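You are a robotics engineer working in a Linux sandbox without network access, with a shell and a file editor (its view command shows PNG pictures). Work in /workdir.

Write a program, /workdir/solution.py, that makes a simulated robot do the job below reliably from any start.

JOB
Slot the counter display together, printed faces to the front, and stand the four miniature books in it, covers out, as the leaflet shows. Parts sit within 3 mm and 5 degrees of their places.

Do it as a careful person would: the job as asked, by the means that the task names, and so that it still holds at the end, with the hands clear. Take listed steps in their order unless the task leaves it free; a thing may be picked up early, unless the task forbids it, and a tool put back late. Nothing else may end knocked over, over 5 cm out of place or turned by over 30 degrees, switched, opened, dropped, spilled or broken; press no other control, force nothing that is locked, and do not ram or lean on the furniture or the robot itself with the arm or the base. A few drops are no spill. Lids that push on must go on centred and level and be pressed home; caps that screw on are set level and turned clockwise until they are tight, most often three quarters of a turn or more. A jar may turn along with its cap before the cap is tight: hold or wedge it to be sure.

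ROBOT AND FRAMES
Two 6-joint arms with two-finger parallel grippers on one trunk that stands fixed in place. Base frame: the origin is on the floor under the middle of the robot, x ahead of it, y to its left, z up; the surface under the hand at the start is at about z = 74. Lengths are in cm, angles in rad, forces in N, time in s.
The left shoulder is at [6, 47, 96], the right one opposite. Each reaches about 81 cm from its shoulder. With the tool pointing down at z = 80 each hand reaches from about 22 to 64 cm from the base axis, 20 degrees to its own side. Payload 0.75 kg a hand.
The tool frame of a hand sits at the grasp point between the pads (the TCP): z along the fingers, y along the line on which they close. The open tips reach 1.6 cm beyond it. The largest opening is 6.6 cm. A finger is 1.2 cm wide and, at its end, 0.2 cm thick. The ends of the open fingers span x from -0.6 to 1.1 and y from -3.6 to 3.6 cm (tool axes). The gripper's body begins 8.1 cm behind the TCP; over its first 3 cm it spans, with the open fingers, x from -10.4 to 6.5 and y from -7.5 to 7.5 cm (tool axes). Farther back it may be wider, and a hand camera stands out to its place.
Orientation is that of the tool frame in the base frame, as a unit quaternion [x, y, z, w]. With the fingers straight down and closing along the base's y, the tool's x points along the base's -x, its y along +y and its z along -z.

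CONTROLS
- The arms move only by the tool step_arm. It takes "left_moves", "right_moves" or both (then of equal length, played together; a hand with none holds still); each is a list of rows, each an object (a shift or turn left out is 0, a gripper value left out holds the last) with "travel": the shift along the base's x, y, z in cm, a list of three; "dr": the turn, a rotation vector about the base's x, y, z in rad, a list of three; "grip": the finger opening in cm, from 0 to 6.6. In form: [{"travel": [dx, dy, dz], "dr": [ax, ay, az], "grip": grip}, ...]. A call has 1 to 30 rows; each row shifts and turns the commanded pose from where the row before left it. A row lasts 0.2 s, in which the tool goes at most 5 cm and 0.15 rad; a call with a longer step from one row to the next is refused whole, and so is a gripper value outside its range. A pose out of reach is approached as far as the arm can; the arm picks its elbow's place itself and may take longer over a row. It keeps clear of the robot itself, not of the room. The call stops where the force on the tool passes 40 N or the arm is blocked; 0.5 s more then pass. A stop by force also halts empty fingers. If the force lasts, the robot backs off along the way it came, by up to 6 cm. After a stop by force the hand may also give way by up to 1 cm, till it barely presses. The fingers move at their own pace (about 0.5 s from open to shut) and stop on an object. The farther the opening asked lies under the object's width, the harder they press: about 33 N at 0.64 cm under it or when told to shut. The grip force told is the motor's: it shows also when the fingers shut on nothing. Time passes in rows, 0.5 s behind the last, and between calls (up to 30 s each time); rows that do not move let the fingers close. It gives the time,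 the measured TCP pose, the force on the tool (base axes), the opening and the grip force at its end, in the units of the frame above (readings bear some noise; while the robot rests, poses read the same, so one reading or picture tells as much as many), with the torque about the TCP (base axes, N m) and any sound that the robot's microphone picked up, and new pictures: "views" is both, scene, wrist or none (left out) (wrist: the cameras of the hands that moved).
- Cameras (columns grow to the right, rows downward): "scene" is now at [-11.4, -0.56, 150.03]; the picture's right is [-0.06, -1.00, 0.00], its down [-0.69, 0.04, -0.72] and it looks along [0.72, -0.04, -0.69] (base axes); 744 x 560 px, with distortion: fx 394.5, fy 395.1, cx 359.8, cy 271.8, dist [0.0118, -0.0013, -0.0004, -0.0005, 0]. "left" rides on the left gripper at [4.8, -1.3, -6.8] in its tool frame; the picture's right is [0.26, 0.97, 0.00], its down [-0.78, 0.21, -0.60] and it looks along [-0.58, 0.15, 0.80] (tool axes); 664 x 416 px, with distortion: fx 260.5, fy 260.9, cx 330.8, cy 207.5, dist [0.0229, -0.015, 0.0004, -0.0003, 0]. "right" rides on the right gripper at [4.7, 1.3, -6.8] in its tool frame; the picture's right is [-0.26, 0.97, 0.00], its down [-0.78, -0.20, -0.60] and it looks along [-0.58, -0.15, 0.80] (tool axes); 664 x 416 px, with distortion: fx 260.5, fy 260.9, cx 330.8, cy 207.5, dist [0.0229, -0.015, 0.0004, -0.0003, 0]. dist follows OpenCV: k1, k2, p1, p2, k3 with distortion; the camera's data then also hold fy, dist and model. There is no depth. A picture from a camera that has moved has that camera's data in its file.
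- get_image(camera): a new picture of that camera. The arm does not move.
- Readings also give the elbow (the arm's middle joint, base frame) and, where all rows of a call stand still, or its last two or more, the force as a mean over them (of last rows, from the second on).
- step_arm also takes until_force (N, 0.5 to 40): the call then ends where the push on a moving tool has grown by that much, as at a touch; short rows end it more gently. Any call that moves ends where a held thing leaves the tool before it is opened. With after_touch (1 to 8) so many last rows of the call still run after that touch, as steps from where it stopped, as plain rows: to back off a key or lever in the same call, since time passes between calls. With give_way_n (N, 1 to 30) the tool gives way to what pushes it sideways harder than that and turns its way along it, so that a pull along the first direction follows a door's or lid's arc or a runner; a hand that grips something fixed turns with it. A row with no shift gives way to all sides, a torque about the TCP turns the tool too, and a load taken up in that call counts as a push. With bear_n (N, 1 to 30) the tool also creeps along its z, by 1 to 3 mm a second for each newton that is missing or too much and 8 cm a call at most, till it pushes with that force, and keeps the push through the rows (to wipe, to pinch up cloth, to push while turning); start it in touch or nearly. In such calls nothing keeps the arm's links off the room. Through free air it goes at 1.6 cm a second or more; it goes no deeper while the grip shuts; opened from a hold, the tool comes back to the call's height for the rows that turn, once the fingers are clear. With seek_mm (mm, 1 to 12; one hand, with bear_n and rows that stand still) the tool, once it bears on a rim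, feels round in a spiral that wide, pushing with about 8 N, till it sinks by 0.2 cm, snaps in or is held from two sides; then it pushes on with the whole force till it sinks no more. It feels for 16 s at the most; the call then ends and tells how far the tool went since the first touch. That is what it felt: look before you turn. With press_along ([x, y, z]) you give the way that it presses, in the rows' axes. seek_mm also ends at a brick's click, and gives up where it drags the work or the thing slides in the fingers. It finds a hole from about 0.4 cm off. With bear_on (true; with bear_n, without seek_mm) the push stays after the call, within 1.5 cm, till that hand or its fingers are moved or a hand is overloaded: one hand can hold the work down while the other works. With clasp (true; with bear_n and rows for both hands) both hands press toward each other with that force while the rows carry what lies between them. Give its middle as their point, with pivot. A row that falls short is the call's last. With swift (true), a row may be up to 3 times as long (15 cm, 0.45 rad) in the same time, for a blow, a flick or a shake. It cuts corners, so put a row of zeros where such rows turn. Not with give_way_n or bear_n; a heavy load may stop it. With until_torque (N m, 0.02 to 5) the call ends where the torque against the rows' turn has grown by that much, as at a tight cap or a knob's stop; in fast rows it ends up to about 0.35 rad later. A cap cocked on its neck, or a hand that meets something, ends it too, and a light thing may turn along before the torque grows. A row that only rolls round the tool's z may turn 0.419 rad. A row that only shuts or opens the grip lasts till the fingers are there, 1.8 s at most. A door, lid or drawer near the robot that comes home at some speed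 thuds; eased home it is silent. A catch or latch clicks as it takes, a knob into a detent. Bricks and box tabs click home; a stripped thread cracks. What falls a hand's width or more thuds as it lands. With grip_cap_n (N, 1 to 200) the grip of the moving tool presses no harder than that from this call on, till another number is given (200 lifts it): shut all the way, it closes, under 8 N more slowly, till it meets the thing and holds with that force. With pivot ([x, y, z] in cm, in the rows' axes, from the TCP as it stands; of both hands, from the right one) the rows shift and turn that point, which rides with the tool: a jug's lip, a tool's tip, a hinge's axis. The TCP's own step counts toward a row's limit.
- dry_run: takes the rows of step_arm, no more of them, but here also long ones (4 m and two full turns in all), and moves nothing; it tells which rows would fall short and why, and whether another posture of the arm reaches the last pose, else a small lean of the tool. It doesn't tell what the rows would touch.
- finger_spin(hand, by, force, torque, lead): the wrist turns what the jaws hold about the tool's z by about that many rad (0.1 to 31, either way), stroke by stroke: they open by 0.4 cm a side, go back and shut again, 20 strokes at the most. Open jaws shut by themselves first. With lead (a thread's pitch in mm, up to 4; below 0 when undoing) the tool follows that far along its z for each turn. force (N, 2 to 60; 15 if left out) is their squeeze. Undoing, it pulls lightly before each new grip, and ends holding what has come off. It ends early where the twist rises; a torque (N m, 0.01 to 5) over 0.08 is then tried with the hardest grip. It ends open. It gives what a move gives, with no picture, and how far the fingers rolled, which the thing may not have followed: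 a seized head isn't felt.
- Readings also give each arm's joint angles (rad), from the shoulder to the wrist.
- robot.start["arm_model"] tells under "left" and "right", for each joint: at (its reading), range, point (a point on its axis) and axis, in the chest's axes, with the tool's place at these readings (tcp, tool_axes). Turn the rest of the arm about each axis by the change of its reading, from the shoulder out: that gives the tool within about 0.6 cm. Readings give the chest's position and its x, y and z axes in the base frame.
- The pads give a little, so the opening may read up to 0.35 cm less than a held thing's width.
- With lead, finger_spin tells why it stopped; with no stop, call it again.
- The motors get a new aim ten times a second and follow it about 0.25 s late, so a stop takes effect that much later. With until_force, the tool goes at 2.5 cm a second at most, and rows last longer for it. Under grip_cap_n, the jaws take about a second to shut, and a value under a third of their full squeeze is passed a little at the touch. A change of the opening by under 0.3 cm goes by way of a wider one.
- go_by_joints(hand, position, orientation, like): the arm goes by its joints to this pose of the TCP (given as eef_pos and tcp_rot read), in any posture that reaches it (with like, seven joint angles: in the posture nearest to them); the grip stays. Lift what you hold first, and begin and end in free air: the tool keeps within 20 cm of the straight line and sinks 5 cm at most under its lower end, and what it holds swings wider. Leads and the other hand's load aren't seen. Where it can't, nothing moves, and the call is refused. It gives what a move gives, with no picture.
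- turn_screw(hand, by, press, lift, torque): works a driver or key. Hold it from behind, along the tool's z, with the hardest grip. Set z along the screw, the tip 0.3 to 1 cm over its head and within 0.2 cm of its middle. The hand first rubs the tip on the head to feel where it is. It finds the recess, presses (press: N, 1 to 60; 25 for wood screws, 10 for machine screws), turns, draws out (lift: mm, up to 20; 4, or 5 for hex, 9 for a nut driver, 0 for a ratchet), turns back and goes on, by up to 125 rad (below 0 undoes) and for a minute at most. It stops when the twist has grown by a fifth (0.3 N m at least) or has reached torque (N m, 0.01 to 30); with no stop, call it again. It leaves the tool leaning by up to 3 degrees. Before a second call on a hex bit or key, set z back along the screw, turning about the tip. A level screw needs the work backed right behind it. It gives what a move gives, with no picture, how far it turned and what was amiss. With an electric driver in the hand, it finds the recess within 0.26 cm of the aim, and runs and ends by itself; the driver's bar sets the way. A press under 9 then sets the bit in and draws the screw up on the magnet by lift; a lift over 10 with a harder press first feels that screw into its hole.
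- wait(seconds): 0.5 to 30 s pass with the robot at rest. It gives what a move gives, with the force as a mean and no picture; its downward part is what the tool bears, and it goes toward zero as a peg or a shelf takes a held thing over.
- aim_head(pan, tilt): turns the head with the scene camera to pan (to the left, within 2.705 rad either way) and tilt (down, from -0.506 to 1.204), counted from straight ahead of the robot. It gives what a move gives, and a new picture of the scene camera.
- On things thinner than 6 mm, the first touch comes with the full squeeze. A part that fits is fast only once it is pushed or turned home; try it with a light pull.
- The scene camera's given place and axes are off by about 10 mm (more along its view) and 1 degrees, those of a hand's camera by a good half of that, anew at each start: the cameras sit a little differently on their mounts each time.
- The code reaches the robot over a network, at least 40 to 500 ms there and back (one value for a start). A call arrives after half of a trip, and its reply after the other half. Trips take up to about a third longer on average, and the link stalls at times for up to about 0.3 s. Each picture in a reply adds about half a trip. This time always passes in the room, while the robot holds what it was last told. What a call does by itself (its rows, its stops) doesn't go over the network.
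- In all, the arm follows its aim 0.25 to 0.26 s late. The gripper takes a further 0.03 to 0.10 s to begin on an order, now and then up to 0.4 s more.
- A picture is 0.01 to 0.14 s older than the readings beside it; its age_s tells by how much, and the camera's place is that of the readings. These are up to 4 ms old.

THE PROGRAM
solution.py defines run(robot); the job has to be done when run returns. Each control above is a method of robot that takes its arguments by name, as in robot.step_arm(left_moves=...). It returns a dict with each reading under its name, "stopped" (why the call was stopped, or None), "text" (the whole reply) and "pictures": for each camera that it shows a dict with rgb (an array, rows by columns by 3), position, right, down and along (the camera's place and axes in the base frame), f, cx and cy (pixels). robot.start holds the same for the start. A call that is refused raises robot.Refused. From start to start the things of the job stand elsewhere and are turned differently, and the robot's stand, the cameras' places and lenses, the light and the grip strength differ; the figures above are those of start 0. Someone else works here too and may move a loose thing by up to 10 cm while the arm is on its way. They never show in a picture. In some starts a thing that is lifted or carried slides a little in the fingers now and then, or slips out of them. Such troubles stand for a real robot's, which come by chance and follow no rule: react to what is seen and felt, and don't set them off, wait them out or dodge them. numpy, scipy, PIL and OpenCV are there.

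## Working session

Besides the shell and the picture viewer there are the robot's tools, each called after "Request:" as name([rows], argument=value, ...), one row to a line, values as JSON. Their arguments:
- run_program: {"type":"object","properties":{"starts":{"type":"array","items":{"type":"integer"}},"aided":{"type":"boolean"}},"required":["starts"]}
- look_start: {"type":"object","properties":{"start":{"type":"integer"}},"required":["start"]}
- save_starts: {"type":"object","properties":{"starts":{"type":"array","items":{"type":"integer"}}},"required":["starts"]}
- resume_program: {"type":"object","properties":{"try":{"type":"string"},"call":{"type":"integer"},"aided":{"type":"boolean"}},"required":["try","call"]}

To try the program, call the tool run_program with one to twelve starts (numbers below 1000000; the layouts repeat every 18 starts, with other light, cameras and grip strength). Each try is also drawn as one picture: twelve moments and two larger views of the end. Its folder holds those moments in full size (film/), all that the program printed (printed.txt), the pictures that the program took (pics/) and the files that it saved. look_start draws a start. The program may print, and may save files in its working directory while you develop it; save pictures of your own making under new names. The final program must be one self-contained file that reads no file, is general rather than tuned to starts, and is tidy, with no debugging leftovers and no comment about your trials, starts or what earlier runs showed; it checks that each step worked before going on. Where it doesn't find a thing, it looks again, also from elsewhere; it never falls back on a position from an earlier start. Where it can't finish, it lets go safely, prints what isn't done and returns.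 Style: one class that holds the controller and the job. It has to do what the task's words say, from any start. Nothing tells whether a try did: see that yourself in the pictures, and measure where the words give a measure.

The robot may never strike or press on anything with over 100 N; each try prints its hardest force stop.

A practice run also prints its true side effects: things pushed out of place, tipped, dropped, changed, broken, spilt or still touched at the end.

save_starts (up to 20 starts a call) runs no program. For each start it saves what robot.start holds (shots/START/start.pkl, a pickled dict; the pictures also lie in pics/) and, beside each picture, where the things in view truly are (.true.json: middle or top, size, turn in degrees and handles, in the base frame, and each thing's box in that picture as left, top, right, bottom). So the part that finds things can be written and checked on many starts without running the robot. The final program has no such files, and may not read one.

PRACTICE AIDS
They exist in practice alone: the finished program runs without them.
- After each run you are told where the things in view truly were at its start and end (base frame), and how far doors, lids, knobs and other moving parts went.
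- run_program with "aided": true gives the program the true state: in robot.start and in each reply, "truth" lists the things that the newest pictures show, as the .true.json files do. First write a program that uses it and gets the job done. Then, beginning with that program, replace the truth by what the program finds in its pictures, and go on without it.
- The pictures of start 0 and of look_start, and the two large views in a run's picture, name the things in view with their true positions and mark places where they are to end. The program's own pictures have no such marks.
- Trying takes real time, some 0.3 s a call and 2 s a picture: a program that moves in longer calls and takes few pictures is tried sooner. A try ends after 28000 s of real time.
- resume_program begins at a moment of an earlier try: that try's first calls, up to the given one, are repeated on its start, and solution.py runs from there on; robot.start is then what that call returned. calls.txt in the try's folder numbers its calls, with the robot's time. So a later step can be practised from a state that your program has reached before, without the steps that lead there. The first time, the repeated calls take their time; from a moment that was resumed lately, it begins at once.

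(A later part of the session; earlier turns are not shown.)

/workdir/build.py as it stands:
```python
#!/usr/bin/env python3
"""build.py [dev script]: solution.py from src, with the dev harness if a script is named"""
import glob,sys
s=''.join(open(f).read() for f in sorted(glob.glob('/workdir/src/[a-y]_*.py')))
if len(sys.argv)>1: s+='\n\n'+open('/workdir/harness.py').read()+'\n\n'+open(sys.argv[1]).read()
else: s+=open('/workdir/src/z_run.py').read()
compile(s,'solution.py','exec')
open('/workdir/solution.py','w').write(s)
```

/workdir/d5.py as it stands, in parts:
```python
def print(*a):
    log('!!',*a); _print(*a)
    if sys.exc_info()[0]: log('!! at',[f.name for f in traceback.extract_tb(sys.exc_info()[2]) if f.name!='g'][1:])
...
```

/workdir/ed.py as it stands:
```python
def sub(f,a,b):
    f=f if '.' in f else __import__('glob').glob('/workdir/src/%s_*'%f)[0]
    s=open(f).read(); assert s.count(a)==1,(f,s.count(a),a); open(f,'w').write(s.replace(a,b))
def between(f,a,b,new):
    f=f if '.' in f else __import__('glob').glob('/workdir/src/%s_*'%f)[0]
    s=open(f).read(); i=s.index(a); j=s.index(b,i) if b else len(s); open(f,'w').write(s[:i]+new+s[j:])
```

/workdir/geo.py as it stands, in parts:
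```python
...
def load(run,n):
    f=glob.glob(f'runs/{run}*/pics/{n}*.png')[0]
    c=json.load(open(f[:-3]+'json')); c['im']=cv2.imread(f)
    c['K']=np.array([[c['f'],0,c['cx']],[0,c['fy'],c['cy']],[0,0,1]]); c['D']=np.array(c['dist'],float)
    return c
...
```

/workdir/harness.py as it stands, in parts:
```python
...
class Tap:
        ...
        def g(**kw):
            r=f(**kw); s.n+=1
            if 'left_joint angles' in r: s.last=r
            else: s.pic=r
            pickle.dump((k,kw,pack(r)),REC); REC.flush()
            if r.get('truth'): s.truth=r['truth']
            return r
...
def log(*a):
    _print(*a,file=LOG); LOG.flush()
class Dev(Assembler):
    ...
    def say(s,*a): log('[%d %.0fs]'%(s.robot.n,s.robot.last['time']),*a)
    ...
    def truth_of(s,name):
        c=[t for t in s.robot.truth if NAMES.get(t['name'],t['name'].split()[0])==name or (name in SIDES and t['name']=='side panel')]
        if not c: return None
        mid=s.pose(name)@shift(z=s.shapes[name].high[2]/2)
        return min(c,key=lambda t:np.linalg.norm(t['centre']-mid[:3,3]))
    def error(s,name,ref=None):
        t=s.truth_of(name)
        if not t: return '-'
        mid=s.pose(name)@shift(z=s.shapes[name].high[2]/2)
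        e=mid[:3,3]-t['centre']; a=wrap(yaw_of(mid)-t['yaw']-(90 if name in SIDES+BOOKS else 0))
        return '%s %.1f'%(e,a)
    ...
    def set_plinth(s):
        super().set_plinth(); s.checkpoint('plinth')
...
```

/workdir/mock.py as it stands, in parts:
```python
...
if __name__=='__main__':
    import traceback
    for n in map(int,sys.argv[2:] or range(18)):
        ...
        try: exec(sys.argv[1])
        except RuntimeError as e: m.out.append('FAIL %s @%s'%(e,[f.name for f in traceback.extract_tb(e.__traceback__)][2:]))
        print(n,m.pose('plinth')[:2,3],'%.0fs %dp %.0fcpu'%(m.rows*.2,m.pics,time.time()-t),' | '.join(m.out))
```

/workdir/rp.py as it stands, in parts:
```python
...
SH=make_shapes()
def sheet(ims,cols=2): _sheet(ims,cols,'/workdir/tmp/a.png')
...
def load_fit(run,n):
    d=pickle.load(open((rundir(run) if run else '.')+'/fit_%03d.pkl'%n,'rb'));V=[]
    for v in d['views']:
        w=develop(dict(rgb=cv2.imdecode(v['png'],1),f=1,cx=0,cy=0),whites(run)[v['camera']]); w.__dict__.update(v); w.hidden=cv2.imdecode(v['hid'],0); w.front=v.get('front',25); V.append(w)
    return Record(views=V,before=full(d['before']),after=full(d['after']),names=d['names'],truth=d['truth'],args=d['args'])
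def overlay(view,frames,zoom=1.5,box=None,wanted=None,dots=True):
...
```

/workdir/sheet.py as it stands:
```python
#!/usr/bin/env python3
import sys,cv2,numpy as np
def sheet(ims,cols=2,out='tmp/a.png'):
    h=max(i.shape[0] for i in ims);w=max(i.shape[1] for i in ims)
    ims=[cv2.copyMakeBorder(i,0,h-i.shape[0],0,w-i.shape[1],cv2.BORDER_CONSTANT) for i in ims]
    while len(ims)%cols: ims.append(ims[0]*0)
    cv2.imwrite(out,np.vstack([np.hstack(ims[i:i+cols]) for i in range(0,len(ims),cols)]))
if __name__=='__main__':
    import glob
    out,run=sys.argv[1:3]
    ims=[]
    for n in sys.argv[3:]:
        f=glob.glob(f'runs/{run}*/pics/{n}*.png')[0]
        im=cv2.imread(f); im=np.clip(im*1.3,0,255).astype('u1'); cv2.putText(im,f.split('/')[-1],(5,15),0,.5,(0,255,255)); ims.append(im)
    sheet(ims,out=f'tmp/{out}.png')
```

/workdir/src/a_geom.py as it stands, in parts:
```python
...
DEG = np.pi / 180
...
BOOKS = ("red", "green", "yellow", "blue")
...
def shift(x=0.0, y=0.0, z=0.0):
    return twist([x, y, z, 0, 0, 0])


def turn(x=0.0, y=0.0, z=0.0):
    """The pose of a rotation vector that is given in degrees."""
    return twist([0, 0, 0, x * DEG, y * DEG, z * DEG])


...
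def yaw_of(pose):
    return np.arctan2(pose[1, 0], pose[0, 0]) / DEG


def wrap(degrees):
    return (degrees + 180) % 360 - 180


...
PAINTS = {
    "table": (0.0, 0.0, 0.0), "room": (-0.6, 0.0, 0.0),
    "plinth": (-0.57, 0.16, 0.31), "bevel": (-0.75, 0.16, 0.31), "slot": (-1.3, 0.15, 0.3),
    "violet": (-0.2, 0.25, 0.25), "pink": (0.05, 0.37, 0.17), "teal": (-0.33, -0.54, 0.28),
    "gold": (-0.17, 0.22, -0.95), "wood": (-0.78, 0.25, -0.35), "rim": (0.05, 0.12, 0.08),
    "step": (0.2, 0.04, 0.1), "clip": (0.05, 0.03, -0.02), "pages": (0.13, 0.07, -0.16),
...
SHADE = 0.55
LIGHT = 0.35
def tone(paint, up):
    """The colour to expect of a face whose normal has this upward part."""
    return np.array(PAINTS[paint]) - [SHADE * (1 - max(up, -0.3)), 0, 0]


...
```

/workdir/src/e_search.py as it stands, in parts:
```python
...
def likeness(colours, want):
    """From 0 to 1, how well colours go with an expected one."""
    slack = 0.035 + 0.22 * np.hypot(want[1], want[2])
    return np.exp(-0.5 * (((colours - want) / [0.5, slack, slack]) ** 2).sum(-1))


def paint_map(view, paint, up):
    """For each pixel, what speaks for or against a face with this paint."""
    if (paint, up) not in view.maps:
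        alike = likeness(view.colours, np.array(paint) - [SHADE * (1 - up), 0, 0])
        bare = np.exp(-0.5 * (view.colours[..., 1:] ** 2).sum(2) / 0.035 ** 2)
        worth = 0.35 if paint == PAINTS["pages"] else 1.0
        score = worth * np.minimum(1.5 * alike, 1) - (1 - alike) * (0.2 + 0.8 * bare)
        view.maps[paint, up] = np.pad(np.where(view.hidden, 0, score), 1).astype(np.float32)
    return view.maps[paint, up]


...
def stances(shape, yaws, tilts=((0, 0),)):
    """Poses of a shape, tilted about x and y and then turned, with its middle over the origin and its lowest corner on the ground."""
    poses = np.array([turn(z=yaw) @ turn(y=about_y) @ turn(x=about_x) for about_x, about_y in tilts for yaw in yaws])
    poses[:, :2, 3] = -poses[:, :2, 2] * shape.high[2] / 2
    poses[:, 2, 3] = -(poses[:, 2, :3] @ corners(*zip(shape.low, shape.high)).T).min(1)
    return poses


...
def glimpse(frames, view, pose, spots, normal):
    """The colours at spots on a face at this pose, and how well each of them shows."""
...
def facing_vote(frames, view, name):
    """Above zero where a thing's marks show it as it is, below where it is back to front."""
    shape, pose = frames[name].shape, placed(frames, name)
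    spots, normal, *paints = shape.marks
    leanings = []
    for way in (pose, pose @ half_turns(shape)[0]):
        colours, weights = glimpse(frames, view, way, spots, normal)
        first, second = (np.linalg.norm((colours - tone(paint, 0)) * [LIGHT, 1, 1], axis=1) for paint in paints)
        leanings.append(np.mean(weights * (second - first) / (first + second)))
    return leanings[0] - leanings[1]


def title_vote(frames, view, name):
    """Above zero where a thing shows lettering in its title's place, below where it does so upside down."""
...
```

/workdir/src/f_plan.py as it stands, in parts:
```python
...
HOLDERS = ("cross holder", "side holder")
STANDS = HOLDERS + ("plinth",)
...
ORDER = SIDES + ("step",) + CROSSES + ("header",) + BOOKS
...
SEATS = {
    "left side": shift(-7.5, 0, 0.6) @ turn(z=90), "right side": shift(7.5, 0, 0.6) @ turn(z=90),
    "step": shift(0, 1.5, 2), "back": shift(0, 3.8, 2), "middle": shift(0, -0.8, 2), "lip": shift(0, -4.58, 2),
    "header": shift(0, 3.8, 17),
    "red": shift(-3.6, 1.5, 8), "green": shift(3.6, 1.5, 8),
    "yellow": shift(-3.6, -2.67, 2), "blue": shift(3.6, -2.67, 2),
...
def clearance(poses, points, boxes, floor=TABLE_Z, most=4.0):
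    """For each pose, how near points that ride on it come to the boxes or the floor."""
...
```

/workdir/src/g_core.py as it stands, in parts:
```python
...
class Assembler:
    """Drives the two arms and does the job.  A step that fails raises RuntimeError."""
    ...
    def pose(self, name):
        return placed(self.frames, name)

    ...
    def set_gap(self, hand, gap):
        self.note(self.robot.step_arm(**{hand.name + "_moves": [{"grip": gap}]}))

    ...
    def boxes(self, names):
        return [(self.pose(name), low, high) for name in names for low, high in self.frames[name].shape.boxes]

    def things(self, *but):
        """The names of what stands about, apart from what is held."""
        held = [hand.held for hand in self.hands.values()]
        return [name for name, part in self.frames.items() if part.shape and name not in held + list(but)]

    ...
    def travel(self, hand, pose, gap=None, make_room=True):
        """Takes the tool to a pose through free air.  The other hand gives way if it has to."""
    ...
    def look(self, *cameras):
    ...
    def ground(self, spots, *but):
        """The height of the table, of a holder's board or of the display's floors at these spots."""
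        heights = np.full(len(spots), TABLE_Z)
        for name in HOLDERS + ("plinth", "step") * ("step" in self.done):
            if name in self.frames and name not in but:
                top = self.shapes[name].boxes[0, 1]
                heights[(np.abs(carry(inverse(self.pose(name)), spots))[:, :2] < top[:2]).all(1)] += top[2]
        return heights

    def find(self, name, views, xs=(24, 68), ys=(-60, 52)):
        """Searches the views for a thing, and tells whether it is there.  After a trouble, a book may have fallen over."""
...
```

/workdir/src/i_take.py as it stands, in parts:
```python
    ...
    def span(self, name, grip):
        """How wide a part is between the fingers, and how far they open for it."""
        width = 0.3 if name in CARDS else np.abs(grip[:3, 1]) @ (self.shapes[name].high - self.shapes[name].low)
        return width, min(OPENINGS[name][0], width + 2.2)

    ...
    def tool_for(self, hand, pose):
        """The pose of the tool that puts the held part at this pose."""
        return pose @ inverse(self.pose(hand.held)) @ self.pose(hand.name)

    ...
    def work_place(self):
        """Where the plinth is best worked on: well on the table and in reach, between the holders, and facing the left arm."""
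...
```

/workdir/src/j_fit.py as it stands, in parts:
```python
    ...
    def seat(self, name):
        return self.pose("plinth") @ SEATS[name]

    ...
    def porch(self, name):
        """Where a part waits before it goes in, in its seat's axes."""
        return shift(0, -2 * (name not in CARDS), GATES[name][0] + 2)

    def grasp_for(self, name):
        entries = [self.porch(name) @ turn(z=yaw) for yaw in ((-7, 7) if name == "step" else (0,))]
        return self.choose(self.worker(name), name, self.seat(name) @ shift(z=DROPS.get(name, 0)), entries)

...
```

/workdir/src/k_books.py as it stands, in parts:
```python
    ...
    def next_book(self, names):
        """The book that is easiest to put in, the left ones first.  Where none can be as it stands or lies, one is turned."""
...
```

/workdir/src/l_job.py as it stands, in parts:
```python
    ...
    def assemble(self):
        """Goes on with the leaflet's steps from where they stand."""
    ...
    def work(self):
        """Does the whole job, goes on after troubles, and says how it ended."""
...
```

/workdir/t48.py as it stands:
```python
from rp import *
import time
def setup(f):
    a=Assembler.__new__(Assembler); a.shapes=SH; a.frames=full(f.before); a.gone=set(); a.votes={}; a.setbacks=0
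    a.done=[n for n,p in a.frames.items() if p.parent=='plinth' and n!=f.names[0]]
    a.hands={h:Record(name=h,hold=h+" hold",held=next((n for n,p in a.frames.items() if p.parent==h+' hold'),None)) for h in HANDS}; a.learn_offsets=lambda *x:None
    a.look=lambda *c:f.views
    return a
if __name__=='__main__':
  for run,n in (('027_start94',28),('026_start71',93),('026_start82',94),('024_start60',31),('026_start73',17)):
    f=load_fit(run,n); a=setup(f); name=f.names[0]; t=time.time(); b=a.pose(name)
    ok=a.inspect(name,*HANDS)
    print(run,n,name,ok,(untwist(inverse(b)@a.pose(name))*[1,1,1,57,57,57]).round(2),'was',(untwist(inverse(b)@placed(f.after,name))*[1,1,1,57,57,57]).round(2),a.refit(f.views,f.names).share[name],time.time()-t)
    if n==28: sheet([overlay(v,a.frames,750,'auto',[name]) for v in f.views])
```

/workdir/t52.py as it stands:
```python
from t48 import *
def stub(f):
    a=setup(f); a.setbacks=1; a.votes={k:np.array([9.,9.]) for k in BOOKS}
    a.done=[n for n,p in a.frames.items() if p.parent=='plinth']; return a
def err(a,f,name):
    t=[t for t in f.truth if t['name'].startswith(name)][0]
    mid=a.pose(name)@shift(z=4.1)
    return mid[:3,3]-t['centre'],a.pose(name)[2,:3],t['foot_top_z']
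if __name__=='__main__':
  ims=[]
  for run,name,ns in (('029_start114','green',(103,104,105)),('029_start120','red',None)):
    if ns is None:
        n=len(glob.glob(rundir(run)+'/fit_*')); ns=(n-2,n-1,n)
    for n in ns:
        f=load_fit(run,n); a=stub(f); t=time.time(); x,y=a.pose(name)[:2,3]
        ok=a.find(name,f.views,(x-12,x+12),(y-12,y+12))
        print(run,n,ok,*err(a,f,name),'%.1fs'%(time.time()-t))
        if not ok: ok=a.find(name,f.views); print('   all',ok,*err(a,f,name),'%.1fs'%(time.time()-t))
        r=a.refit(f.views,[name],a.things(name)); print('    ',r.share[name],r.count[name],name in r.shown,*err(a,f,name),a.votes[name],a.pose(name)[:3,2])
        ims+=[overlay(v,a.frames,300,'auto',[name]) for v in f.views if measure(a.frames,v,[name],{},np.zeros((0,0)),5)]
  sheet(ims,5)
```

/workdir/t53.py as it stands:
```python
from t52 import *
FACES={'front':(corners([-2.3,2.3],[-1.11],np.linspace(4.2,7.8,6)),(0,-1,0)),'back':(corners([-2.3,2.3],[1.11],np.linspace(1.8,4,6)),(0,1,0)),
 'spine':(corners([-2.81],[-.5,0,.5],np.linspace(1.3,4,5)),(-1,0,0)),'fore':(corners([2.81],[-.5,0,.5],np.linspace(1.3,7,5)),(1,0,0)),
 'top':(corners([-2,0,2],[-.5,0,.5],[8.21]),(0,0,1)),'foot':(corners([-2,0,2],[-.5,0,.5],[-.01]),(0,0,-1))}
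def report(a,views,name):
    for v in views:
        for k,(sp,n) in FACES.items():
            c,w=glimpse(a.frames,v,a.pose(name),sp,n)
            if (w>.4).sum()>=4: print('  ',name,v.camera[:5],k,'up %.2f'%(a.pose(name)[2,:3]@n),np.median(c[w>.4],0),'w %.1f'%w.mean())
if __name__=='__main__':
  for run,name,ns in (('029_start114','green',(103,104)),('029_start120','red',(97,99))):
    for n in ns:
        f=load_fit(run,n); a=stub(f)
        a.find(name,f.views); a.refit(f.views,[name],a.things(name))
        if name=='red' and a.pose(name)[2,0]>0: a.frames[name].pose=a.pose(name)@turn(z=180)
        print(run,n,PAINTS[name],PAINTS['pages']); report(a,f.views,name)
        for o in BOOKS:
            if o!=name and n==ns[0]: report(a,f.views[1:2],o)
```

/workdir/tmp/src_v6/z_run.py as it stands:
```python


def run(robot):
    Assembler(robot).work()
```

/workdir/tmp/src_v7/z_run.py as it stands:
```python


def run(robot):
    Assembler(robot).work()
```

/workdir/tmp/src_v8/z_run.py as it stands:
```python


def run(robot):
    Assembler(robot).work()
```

```bash
cd /workdir && cat > t54.py <<'E'
from rp import *
rows=[]
for rd in sorted(glob.glob('/workdir/runs/02[89]_start*')):
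    run=rd.split('/')[-1]
    for fn in sorted(glob.glob(rd+'/fit_*.pkl')):
        d=pickle.load(open(fn,'rb')); n=int(fn[-7:-4])
        if not(d['names'][0] in BOOKS and d['after'][d['names'][0]].parent is None or n==1): continue
        f=load_fit(run,n); fr=f.after
        for b in (BOOKS if n==1 else d['names'][:1]):
            t=[t for t in f.truth if t['name'].startswith(b)]
            if b not in fr or not t or t[0]['tilt']>3 or fr[b].parent: continue
            P=fr[b].pose
            if np.linalg.norm((P@shift(z=4.1))[:3,3]-t[0]['centre'])>1.2: continue
            if abs(wrap(yaw_of(P)-t[0]['yaw']-90))>90: fr[b].pose=P=P@turn(z=180)
            for v in f.views:
                sp,nm=SH[b].marks[:2]
                rows.append((run,n,b,v.camera,glimpse(fr,v,P,sp,nm),glimpse(fr,v,P@turn(z=180),sp,nm),title_vote(fr,v,b)))
pickle.dump(rows,open('/workdir/tmp/marks.pkl','wb'))
E
time python3 t54.py; cat > t55.py <<'E'
from rp import *
rows=pickle.load(open('/workdir/tmp/marks.pkl','rb'))
W=np.array([LIGHT,1,1])
def old(c,b):
    f,s=(np.linalg.norm((c-tone(p,0))*W,axis=1) for p in (b,'pages')); return (s-f)/(s+f)
def new(c,b,th=.38):
    o=tone('pages',0)*W; d=tone(b,0)*W-o; return np.clip(((c*W-o)@d/(d@d)-th)*2,-.7,.7)
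for b in BOOKS:
    for k,lab in ((4,'spine'),(5,'fore')):
        R=[r[k] for r in rows if r[2]==b and r[k][1].mean()>.3]
        C=np.array([np.average(c,0,w) for c,w in R])
        print(b,lab,len(R),'col',np.percentile(C,5,0),np.median(C,0),np.percentile(C,95,0))
        for fn in (old,new): print('     ',fn.__name__,np.percentile([np.average(fn(c,b),0,w) for c,w in R],[0,5,50,95,100]))
    T=np.array([(r[6],r[4][1].mean()) for r in rows if r[2]==b])
    for lo,hi in ((0.01,.5),(.5,1),(1,1.7),(1.7,3)):
        x=T[(T[:,1]>lo)&(T[:,1]<=hi),0]
        if len(x): print('   title',lo,hi,len(x),np.percentile(x,[0,5,50,95]))
E
python3 t55.py
```

```text
red spine 30 col [-1.53  0.45 -0.67] [-1.32  0.61 -0.48] [-1.18  0.71 -0.32]
      old [-0.21 -0.11  0.21  0.28  0.36]
      new [0.04 0.12 0.34 0.42 0.44]
red fore 33 col [-0.77  0.06 -0.2 ] [-0.4   0.08 -0.18] [-0.26  0.09 -0.11]
      old [-0.95 -0.94 -0.9  -0.77 -0.66]
      new [-0.7  -0.7  -0.69 -0.64 -0.51]
   title 0.01 0.5 6 [0.   0.   0.   0.15]
   title 0.5 1 5 [-0.09 -0.09  0.06  0.36]
   title 1 1.7 22 [-0.04  0.21  0.64  0.87]
   title 1.7 3 2 [1.33 1.33 1.37 1.41]
green spine 31 col [-1.27 -0.27 -0.26] [-1.04 -0.23 -0.15] [-0.82 -0.14 -0.09]
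      old [-0.04 -0.    0.2   0.25  0.34]
      new [0.17 0.23 0.38 0.46 0.47]
green fore 36 col [-0.71  0.05 -0.22] [-0.56  0.09 -0.2 ] [-0.44  0.11 -0.15]
      old [-0.93 -0.89 -0.75 -0.59 -0.53]
      new [-0.7  -0.7  -0.68 -0.55 -0.48]
   title 0.01 0.5 9 [0.   0.   0.   0.18]
   title 0.5 1 7 [0.01 0.02 0.16 0.22]
   title 1 1.7 7 [0.37 0.38 0.48 0.63]
   title 1.7 3 15 [1.07 1.19 1.32 1.47]
yellow spine 23 col [-1.14  0.12 -0.99] [-1.03  0.15 -0.76] [-0.79  0.17 -0.49]
      old [-0.31 -0.25  0.3   0.65  0.69]
      new [-0.12 -0.03  0.51  0.66  0.68]
yellow fore 16 col [-0.68  0.09 -0.24] [-0.52  0.12 -0.21] [-0.43  0.16 -0.19]
      old [-0.88 -0.86 -0.8  -0.72 -0.71]
      new [-0.68 -0.67 -0.62 -0.55 -0.53]
   title 0.01 0.5 6 [0.   0.   0.   0.05]
   title 0.5 1 12 [0.03 0.07 0.25 0.43]
   title 1 1.7 8 [0.29 0.32 0.48 0.66]
   title 1.7 3 1 [1.34 1.34 1.34 1.34]
blue spine 38 col [-1.47 -0.19  0.08] [-1.23 -0.13  0.28] [-0.93 -0.07  0.4 ]
      old [-0.29 -0.17  0.16  0.5   0.59]
      new [-0.08  0.06  0.36  0.55  0.62]
blue fore 14 col [-0.57  0.06 -0.2 ] [-0.38  0.07 -0.18] [-0.29  0.09 -0.16]
      old [-0.93 -0.93 -0.89 -0.85 -0.84]
      new [-0.7 -0.7 -0.7 -0.7 -0.7]
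   title 0.01 0.5 3 [0.   0.   0.   0.03]
   title 0.5 1 4 [0.   0.04 0.3  0.31]
   title 1 1.7 24 [0.02 0.13 0.77 0.91]
   title 1.7 3 7 [1.04 1.06 1.3  1.42]
real	0m52.170s
user	0m37.423s
sys	0m3.499s
```

```bash
cd /workdir && python3 - <<'E'
from ed import *
sub('e','''        first, second = (np.linalg.norm((colours - tone(paint, 0)) * [LIGHT, 1, 1], axis=1) for paint in paints)
        leanings.append(np.mean(weights * (second - first) / (first + second)))''','''        first, second = (tone(paint, way[2, :3] @ normal) * [LIGHT, 1, 1] for paint in paints)
        share = (colours * [LIGHT, 1, 1] - second) @ (first - second) / np.sum((first - second) ** 2)
        leanings.append(np.mean(weights * np.clip(2.5 * (share - 0.3), -0.85, 0.85)))''')
E
cat > t56.py <<'E'
from rp import *
for rd in sorted(glob.glob('/workdir/runs/02[89]_start*')):
    run=rd.split('/')[-1]; f=load_fit(run,1); fr=f.after
    t=[t for t in f.truth if 'plinth' in t['name']][0]
    if abs(wrap(yaw_of(fr['plinth'].pose)-t['yaw']))>90: fr['plinth'].pose=fr['plinth'].pose@turn(z=180)
    print(run[4:],np.array([facing_vote(fr,v,'plinth') for v in f.views]),end=' | ')
E
python3 t56.py; echo; python3 t52.py | cut -c1-200
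```

```text
start100 [0.09 0.93 0.16] | start101 [0.   0.96 0.59] | start102 [0.25 1.08 0.15] | start103 [0.   0.38 0.  ] | start104 [0.   0.52 0.81] | start105 [0.62 0.   0.  ] | start106 [0.52 0.   0.93] | start107 [0.56 0.   0.98] | start108 [0.   0.71 0.94] | start109 [0.56 0.56 0.26] | start110 [0.56 0.02 0.61] | start111 [0.   0.26 1.22] | start112 [0.   0.25 0.48] | start113 [0.   0.45 0.65] | start114 [0.38 0.   1.  ] | start115 [0.44 0.   0.  ] | start116 [0.54 0.   0.27] | start117 [0.   0.4  1.12] | start118 [0.   0.92 0.19] | start119 [0.   0.93 0.52] | start120 [0.27 1.14 0.13] | start121 [0.   0.4  0.02] | start122 [0.   0.53 0.86] | start123 [0.42 0.   0.  ] | 
029_start114 103 False [ -6.71 -17.03  17.46] [-0.18 -0.02  0.98] [74.8, 78.5] 16.5s
   all True [ 0.58 -0.25  0.38] [0.29 0.96 0.04] [74.8, 78.5] 32.4s
     0.7641745115581312 76 True [ 0.5  -0.26  0.13] [ 0.3  -0.96 -0.01] [74.8, 78.5] [0.2  0.07] [ 0.5   0.86 -0.01]
029_start114 104 False [ -6.71 -17.03  17.46] [-0.18 -0.02  0.98] [74.8, 78.5] 17.6s
   all True [ 0.75 -0.03 -0.18] [0.33 0.94 0.01] [74.8, 78.5] 33.1s
     0.9333256963473647 67 True [ 0.64 -0.3  -0.13] [0.34 0.94 0.03] [74.8, 78.5] [0. 0.] [-0.52 -0.85  0.03]
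029_start114 105 False [ -6.71 -17.03  17.46] [-0.18 -0.02  0.98] [74.8, 78.5] 15.7s
   all True [ 0.43 -0.44  0.34] [0.32 0.95 0.04] [74.8, 78.5] 33.6s
     0.8457914449400821 59 True [ 0.43 -0.34  0.11] [ 0.31 -0.95 -0.04] [74.8, 78.5] [0.2  0.12] [ 0.52  0.86 -0.04]
029_start120 97 True [0.32 0.13 0.1 ] [-1. -0. -0.] [74.0, 79.6] 18.1s
     0.6826473502225654 43 True [ 0.34  0.11 -0.09] [-1. -0. -0.] [74.0, 79.6] [0.33 0.6 ] [-0.06 -1.   -0.  ]
029_start120 98 False [0.99 2.3  8.26] [-0.05 -0.08  1.  ] [74.0, 79.6] 13.5s
   all False [0.99 2.3  8.26] [-0.05 -0.08  1.  ] [74.0, 79.6] 28.7s
     0.020563671083161324 66 False [0.99 2.3  8.26] [-0.05 -0.08  1.  ] [74.0, 79.6] [9. 9.] [ 0.06 -0.07  1.  ]
029_start120 99 True [0.37 0.16 0.07] [-1.   -0.02 -0.01] [74.0, 79.6] 15.1s
     0.65164734068371 42 True [ 0.36  0.1  -0.09] [-1.   -0.01 -0.  ] [74.0, 79.6] [0.33 0.51] [-0.04 -1.   -0.  ]
```

```bash
cd /workdir && cat > t57.py <<'E'
"""mock: a book lies somewhere near the holder after the display is built"""
from mock import *
class M(Mock):
    def put(s,h,g):
        Assembler.put(s,h,g); s.out.append('put %s y%.0f up%s'%(g[:2,3].round(),yaw_of(g),g[2,:3].round().astype(int)))
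    def take(s,hand,name,g):
        s.out.append('%s:%.1f t%.0f w%.0f'%(name[:4],g.cost,np.arccos(-(s.pose(name)@g.taking)[2,2])/DEG,s.span(name,g.taking)[0])); Assembler.take(s,hand,name,g)
    def turn_book(s,n): Assembler.turn_book(s,n)
for seed in map(int,sys.argv[1:]):
    rng=np.random.default_rng(seed); m=M(seed%18); t=time.time()
    m.frames['plinth'].pose=m.work_place()
    name=BOOKS[rng.integers(4)]
    for n in ORDER:
        if n!=name: m.frames[n].parent='plinth'; m.frames[n].pose=SEATS[n]; m.done.append(n)
    tilt=[(90,0),(-90,0),(0,90),(0,-90),(180,0)][rng.choice(5,p=[.3,.3,.17,.17,.06])]
    while True:
        spot=np.array([[rng.uniform(32,55),rng.uniform(5,35),0]]); spot[:,2]=m.ground(spot)
        P=shift(*spot[0])@stances(SH[name],[rng.uniform(0,360)],[tilt])[0]
        if clearance(shift(z=.05)@P,SH[name].rim,m.boxes(m.things(name)))[0]>0: break
    m.frames[name].pose=P
    try: m.assemble()
    except RuntimeError as e: m.out.append('FAIL %s @%s'%(e,[f.name for f in __import__('traceback').extract_tb(e.__traceback__)][2:]))
    print(seed,tilt,spot[0,:2].round(),'top',P[:2,2].round(1),'%.0fcpu'%(time.time()-t),' | '.join(m.out),flush=True)
E
(python3 t57.py 0 1 2 3 4 5 6 7 8 9 > tmp/o1 2>&1 &  python3 t57.py 10 11 12 13 14 15 16 17 18 19 > tmp/o2 2>&1; wait); cat tmp/o1 tmp/o2
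```

```text
0 (90, 0) [33.  5.] top [-0.9 -0.4] 12cpu blue:7.0 t30 w6 | put [37. 15.] y-10 up[0 0 1] | blue:2.0 t35 w6
1 (180, 0) [35. 33.] top [0. 0.] 15cpu gree:12.0 t45 w2 | put [37. 34.] y50 up[-1  0  0] | gree:4.0 t45 w2 | put [41. 34.] y50 up[0 0 1] | gree:2.0 t35 w6
2 (90, 0) [51.  8.] top [-0.6  0.8] 9cpu blue:5.6 t30 w6 | put [43. 12.] y-40 up[0 0 1] | blue:2.6 t25 w6
3 (90, 0) [42. 19.] top [ 0.8 -0.5] 8cpu blue:8.7 t30 w6 | put [39. 22.] y-10 up[0 0 1] | blue:2.0 t35 w6
4 (-90, 0) [41. 29.] top [-0.9  0.5] 13cpu yell:11.6 t0 w6 | put [44. 27.] y20 up[ 0 -1  0] | yell:4.8 t45 w6 | put [44. 27.] y-10 up[0 0 1] | yell:2.0 t35 w6
5 (0, -90) [41. 17.] top [-1.  -0.3] 9cpu yell:4.4 t45 w2 | put [43. 18.] y110 up[0 0 1] | yell:2.0 t35 w6
6 (-90, 0) [40. 16.] top [0.1 1. ] 10cpu gree:4.3 t45 w6 | put [40. 12.] y170 up[0 0 1] | gree:2.0 t35 w6
7 (0, -90) [38. 13.] top [ 0.9 -0.3] 19cpu blue:10.5 t0 w2 | put [33. 15.] y-160 up[1 0 0] | blue:4.3 t45 w2 | put [33. 15.] y-10 up[0 0 1] | blue:2.0 t35 w6
8 (180, 0) [41. 18.] top [0. 0.] 19cpu yell:13.1 t45 w6 | put [42. 18.] y170 up[0 1 0] | yell:4.8 t45 w6 | put [42. 18.] y-10 up[0 0 1] | yell:2.0 t35 w6
9 (90, 0) [33. 18.] top [0.1 1. ] 12cpu gree:4.4 t45 w6 | put [32. 12.] y-10 up[0 0 1] | gree:2.0 t35 w6
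10 (90, 0) [51.  9.] top [-0.1  1. ] 11cpu blue:5.6 t30 w6 | put [41. 13.] y-10 up[0 0 1] | blue:2.8 t25 w6
11 (-90, 0) [53.  7.] top [-0.7  0.7] 8cpu red:6.5 t30 w6 | put [54. 16.] y-160 up[0 0 1] | red:2.0 t35 w6
12 (180, 0) [36. 10.] top [0. 0.] 18cpu yell:13.5 t60 w6 | put [37. 11.] y110 up[0 1 0] | yell:5.0 t30 w6 | put [37. 11.] y-10 up[0 0 1] | yell:2.3 t30 w6
13 (0, -90) [51. 13.] top [-0.9 -0.5] 20cpu blue:10.7 t0 w2 | put [54. 13.] y-100 up[1 0 0] | blue:4.6 t45 w2 | put [52. 19.] y170 up[0 0 1] | blue:2.6 t25 w6
14 (-90, 0) [45. 28.] top [ 1.  -0.2] 10cpu red:4.5 t30 w6 | put [41. 29.] y-70 up[0 0 1] | red:1.6 t35 w6
15 (0, -90) [35. 27.] top [ 0.6 -0.8] 9cpu blue:4.4 t45 w2 | put [35. 30.] y80 up[0 0 1] | blue:2.1 t35 w6
16 (-90, 0) [34. 15.] top [ 0.7 -0.7] 21cpu yell:12.0 t0 w6 | put [35. 18.] y-10 up[ 0 -1  0] | yell:4.8 t45 w6 | put [35. 18.] y-10 up[0 0 1] | yell:2.3 t30 w6
17 (90, 0) [45. 16.] top [ 1.  -0.2] 21cpu yell:11.6 t0 w6 | put [40. 17.] y170 up[0 1 0] | yell:4.8 t45 w6 | put [40. 17.] y-10 up[0 0 1] | yell:2.0 t35 w6
18 (0, 90) [38.  7.] top [ 1.  -0.2] 13cpu blue:10.7 t15 w2 | put [35.  9.] y-130 up[-1  0  0] | blue:4.4 t30 w2 | put [35.  9.] y-130 up[0 0 1] | blue:2.6 t25 w6
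19 (0, -90) [39. 32.] top [-0.9  0.4] 10cpu yell:10.5 t0 w2 | put [44. 29.] y80 up[1 0 0] | yell:4.3 t45 w2 | put [44. 29.] y20 up[0 0 1] | yell:2.3 t30 w6
```

```bash
cd /workdir && cat > t58.py <<'E'
from t52 import *
import rp
def debug(run,n,name,area=()):
    f=load_fit(run,n); a=stub(f); t=[t for t in f.truth if t['name'].startswith(name)][0]
    S,F=rp.search,rp.fit
    def search2(*x):
        r=S(*x)
        for m,p in r: print('   cand %.2f'%m,(p@shift(z=4.1))[:3,3]-t['centre'],p[2,:3],p[:3,2])
        return r
    def fit2(fr,*x,**k):
        p=fr[name].pose; r=F(fr,*x,**k); q=fr[name].pose
        print('   fit',(p@shift(z=4.1))[:3,3]-t['centre'],'->',(q@shift(z=4.1))[:3,3]-t['centre'],q[2,:3],r.count[name],'%.2f'%r.share[name]); return r
    rp.search,rp.fit=search2,fit2
    ok=a.find(name,f.views,*area); rp.search,rp.fit=S,F
    print(run,n,ok,*err(a,f,name)); return a,f
if __name__=='__main__':
    a,f=debug(sys.argv[1],int(sys.argv[2]),sys.argv[3])
    sheet([overlay(v,a.frames,1.2,None,[sys.argv[3]]) for v in f.views],2)
E
python3 t58.py 029_start120 98 red; python3 t58.py 029_start120 97 red
```

```text
   cand 0.01 [ 1.2 22.4  2.1] [0. 0. 1.] [0. 0. 1.]
   cand 0.01 [ 1.2 21.   2.1] [0. 0. 1.] [0. 0. 1.]
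   cand 0.00 [ 0.5 20.3  2.1] [0. 0. 1.] [0. 0. 1.]
   cand 0.00 [ 2.6 22.4  2.1] [0. 0. 1.] [0. 0. 1.]
   cand 0.03 [-5.1 20.3  2.1] [ 0.    0.5  -0.87] [ 0.43  0.25 -0.87]
   cand 0.03 [-3.  11.2  2.1] [0.   0.5  0.87] [-0.49  0.09  0.87]
   cand 0.03 [-4.4 19.6  2.1] [ 0.    0.5  -0.87] [ 0.49  0.09 -0.87]
   cand 0.02 [-3.  11.9  2.1] [0.   0.5  0.87] [-0.49 -0.09  0.87]
   fit [-5.1 20.3  2.1] -> [-5.   19.79  2.24] [ 0.07  0.52 -0.85] 37 0.32
   fit [-3.  11.2  2.1] -> [-3.22 11.9   1.71] [-0.05  0.4   0.92] 23 0.49
   fit [-4.4 19.6  2.1] -> [-5.24 18.59  1.78] [-0.2   0.37 -0.91] 27 0.40
   fit [-3.  11.9  2.1] -> [-3.39 12.08  2.31] [-0.13  0.42  0.9 ] 35 0.39
029_start120 98 False [0.99 2.3  8.26] [-0.05 -0.08  1.  ] [74.0, 79.6]
   cand 0.01 [-0.9  1.4  1.3] [0. 0. 1.] [0. 0. 1.]
   cand 0.00 [  6.8 -70.7   1.3] [0. 0. 1.] [0. 0. 1.]
   cand 0.00 [  6.8 -72.8   1.3] [0. 0. 1.] [0. 0. 1.]
   cand 0.00 [  8.9 -72.8   1.3] [0. 0. 1.] [0. 0. 1.]
   cand 0.10 [-0.2  0.   0. ] [-1.  0. -0.] [-0.17 -0.98 -0.  ]
   cand 0.10 [0.5 0.  0. ] [-1.  0.  0.] [0. 1. 0.]
   cand 0.09 [-0.2  0.   0. ] [-1.  0.  0.] [ 0.17 -0.98  0.  ]
   cand 0.09 [-0.2   0.    0.17] [-0.87  0.5   0.  ] [ 0. -1.  0.]
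   fit [-0.2  0.   0. ] -> [0.33 0.11 0.1 ] [-1. -0. -0.] 48 0.73
   fit [0.5 0.  0. ] -> [0.33 0.13 0.1 ] [-1.  0.  0.] 48 0.74
   fit [-0.2  0.   0. ] -> [0.33 0.13 0.1 ] [-1.   -0.01 -0.  ] 48 0.74
   fit [-0.2   0.    0.17] -> [-0.24  0.05 -0.56] [-0.87  0.5  -0.06] 38 0.43
029_start120 97 True [0.33 0.13 0.1 ] [-1.  0.  0.] [74.0, 79.6]
```

```bash
cd /workdir && cat > t59.py <<'E'
from t53 import *
rows=[]
for rd in sorted(glob.glob('/workdir/runs/02[789]_start*')):
    run=rd.split('/')[-1]
    for fn in sorted(glob.glob(rd+'/fit_*.pkl')):
        d=pickle.load(open(fn,'rb')); n=int(fn[-7:-4])
        if not(d['names'][0] in BOOKS and d['after'][d['names'][0]].parent is None or n==1): continue
        f=load_fit(run,n); fr=f.after
        for b in (BOOKS if n==1 else d['names'][:1]):
            t=[t for t in f.truth if t['name'].startswith(b)]
            if b not in fr or not t or t[0]['tilt']>3 or fr[b].parent: continue
            P=fr[b].pose
            if np.linalg.norm((P@shift(z=4.1))[:3,3]-t[0]['centre'])>1.2: continue
            if abs(wrap(yaw_of(P)-t[0]['yaw']-90))>90: fr[b].pose=P=P@turn(z=180)
            for v in f.views:
                for k in ('front','back','spine'):
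                    c,w=glimpse(fr,v,P,*FACES[k])
                    if (w>.4).sum()>=4: rows.append((b,v.camera=='scene',k,np.median(c[w>.4],0)))
for b in BOOKS:
    print(b,tone(b,0))
    for sc in (0,1):
        C=np.array([r[3] for r in rows if r[0]==b and r[1]==sc]); print('  ',sc,len(C),*(np.percentile(C,q,0) for q in (5,25,50,75,95)))
E
python3 t59.py; cat t46.py
```

```text
red [-1.37  0.92 -0.65]
   0 188 [-1.88  0.47 -0.83] [-1.71  0.73 -0.65] [-1.53  0.88 -0.59] [-1.18  0.96 -0.46] [-0.85  1.04 -0.33]
   1 67 [-1.58  0.76 -0.77] [-1.5   0.94 -0.74] [-1.44  0.97 -0.69] [-1.37  1.01 -0.64] [-1.27  1.06 -0.52]
green [-1.05 -0.38 -0.15]
   0 137 [-1.47 -0.47 -0.24] [-1.37 -0.42 -0.18] [-1.27 -0.39 -0.17] [-1.08 -0.29 -0.14] [-0.9  -0.16 -0.09]
   1 89 [-1.46 -0.44 -0.32] [-1.27 -0.4  -0.22] [-1.2  -0.37 -0.2 ] [-1.12 -0.33 -0.17] [-1.07 -0.26 -0.13]
yellow [-0.8   0.18 -1.1 ]
   0 133 [-1.24  0.15 -1.34] [-1.12  0.17 -1.26] [-0.96  0.18 -1.2 ] [-0.87  0.19 -1.06] [-0.77  0.21 -0.75]
   1 44 [-1.13  0.16 -1.19] [-0.99  0.17 -1.12] [-0.87  0.18 -1.07] [-0.8   0.19 -1.01] [-0.73  0.19 -0.94]
blue [-1.1  -0.29  0.55]
   0 144 [-1.73 -0.38  0.28] [-1.57 -0.33  0.43] [-1.32 -0.29  0.54] [-1.07 -0.19  0.63] [-0.78 -0.09  0.67]
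   1 67 [-1.3  -0.36  0.37] [-1.2  -0.34  0.56] [-1.12 -0.3   0.6 ] [-1.08 -0.27  0.64] [-1.   -0.11  0.67]
from rp import *
for d in sorted(glob.glob('/workdir/runs/%s_start*'%sys.argv[2]))[int(sys.argv[1])::2]:
    run=d.split('/')[-1]; r=Replay(run); a=Dev(r); t=time.time(); s=''
    try: Assembler.survey(a)
    except Exception as e: s='EXC %r'%e
    else:
        E={}
        for n in STANDS+('step',)+BOOKS:
            t_=a.truth_of(n); mid=a.pose(n)@shift(z=a.shapes[n].high[2]/2)
            if t_: E[n]=(np.linalg.norm((mid[:3,3]-t_['centre'])[:2]),wrap(yaw_of(mid)-t_['yaw']-(90 if n in BOOKS else 0)))
        s='front %.1f maxerr %.2f yaw %s votes %s'%(a.front,max(e[0] for e in E.values()),[round(e[1]) for e in E.values()],np.array(list(a.votes.values())).round(1))
    print(run,s,'%.0fs'%(time.time()-t))
```

```bash
cd /workdir && python3 - <<'E'
from ed import *
sub('g','for name in HOLDERS + ("plinth", "step") * ("step" in self.done):','for name in STANDS + ("step",) * ("step" in self.done):')
sub('e','''        alike = likeness(view.colours, np.array(paint) - [SHADE * (1 - up), 0, 0])''','''        sheen = 0.2 * up * any(paint == PAINTS[book] for book in BOOKS)
        alike = likeness(view.colours, np.array(paint) * (1 - sheen) - [SHADE * (1 - up), 0, 0])''')
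sub('e','''"""For each pixel, what speaks for or against a face with this paint."""''','''"""For each pixel, what speaks for or against a face with this paint.  A book's glossy cover is paler where it faces up."""''')
E
cat > d6.py <<'E'
class Drop(Dev):
    count=0; current=None; ready=False; armed=False
    def play(s,hand,path,gap=None,free=True):
        if s.armed and hand.held:
            s.armed=False; cut=int(s.rng.uniform(0.15,0.8)*len(path))
            super().play(hand,path[:cut+1]); s.say('DROP',hand.held,s.pose(hand.held)[:3,3])
            super().play(hand,path[cut+1:cut+5],6.6); s.set_gap(hand,0.0)
            raise RuntimeError('test drop')
        super().play(hand,path,gap,free)
    def take_stock(s):
        if s.setbacks>3 and s.current in s.left:
            s.say('GIVE UP',s.current,s.truth_of(s.current)); s.left.remove(s.current); s.frames[s.current].pose=shift(200,0,0); s.current=None; s.setbacks=1
        super().take_stock()
        if s.current: s.say('FOUND',s.current,s.pose(s.current)[2,:3],s.truth_of(s.current))
    def assemble(s):
        for hand in s.hands.values():
            if hand.errand is not None: s.put(hand,hand.errand)
        if not s.ready:
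            s.set_plinth(); s.ready=True; s.rng=np.random.default_rng(int(abs(s.robot.start['left_eef_pos'][0]*100))); s.left=list(BOOKS)
        hand=s.hands['left']
        if s.current and not hand.held:
            s.next_book([s.current]); s.look('scene'); s.say('RIGHTED',s.current,s.error(s.current),s.votes[s.current],s.truth_of(s.current))
            s.setbacks=0; s.current=None
        if s.count>=8 or not s.left: return
        if not hand.held:
            s.current=s.next_book([s.left[(s.count+i)%len(s.left)] for i in range(1+(s.setbacks>0))])
            s.take(hand,s.current,s.grasp_for(s.current))
        s.count+=1; s.armed=True
        s.travel(hand,s.tool_for(hand,s.seat(s.current)@s.porch(s.current)))
def run(robot):
    try: Drop(robot).work()
    except Exception as e: log(traceback.format_exc()); _print(repr(e))
E
python3 t58.py 029_start120 98 red | tail -8; ./build.py d6.py
```

```text
   cand 0.03 [-4.4 19.6  2.1] [ 0.    0.5  -0.87] [ 0.49  0.09 -0.87]
   cand 0.02 [-4.4 19.6  2.1] [0.   0.5  0.87] [-0.43 -0.25  0.87]
   cand 0.02 [-3.  11.9  2.1] [0.   0.5  0.87] [-0.49 -0.09  0.87]
   fit [-3.  11.2  2.1] -> [-3.22 11.9   1.71] [-0.05  0.4   0.92] 23 0.49
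   fit [-4.4 19.6  2.1] -> [-5.24 18.59  1.78] [-0.2   0.37 -0.91] 27 0.40
   fit [-4.4 19.6  2.1] -> [-4.93 19.8   2.23] [-0.06  0.53  0.84] 42 0.29
   fit [-3.  11.9  2.1] -> [-3.39 12.08  2.31] [-0.13  0.42  0.9 ] 35 0.39
029_start120 98 False [0.99 2.3  8.26] [-0.05 -0.08  1.  ] [74.0, 79.6]
```

```bash
cd /workdir && python3 - <<'E'
from t52 import *
f=load_fit('029_start120',98); ims=[]
for v in f.views:
    ims.append(overlay(v,f.after,.7,None,['red'],False))
    for up in (0,1):
        m=paint_map(v,PAINTS['red'],up)[1:-1,1:-1]
        ims.append(cv2.resize(cv2.applyColorMap(((m+1)*127).astype('u1'),cv2.COLORMAP_JET),None,fx=.7,fy=.7))
sheet(ims,3)
E
```

```text
(no output)
```

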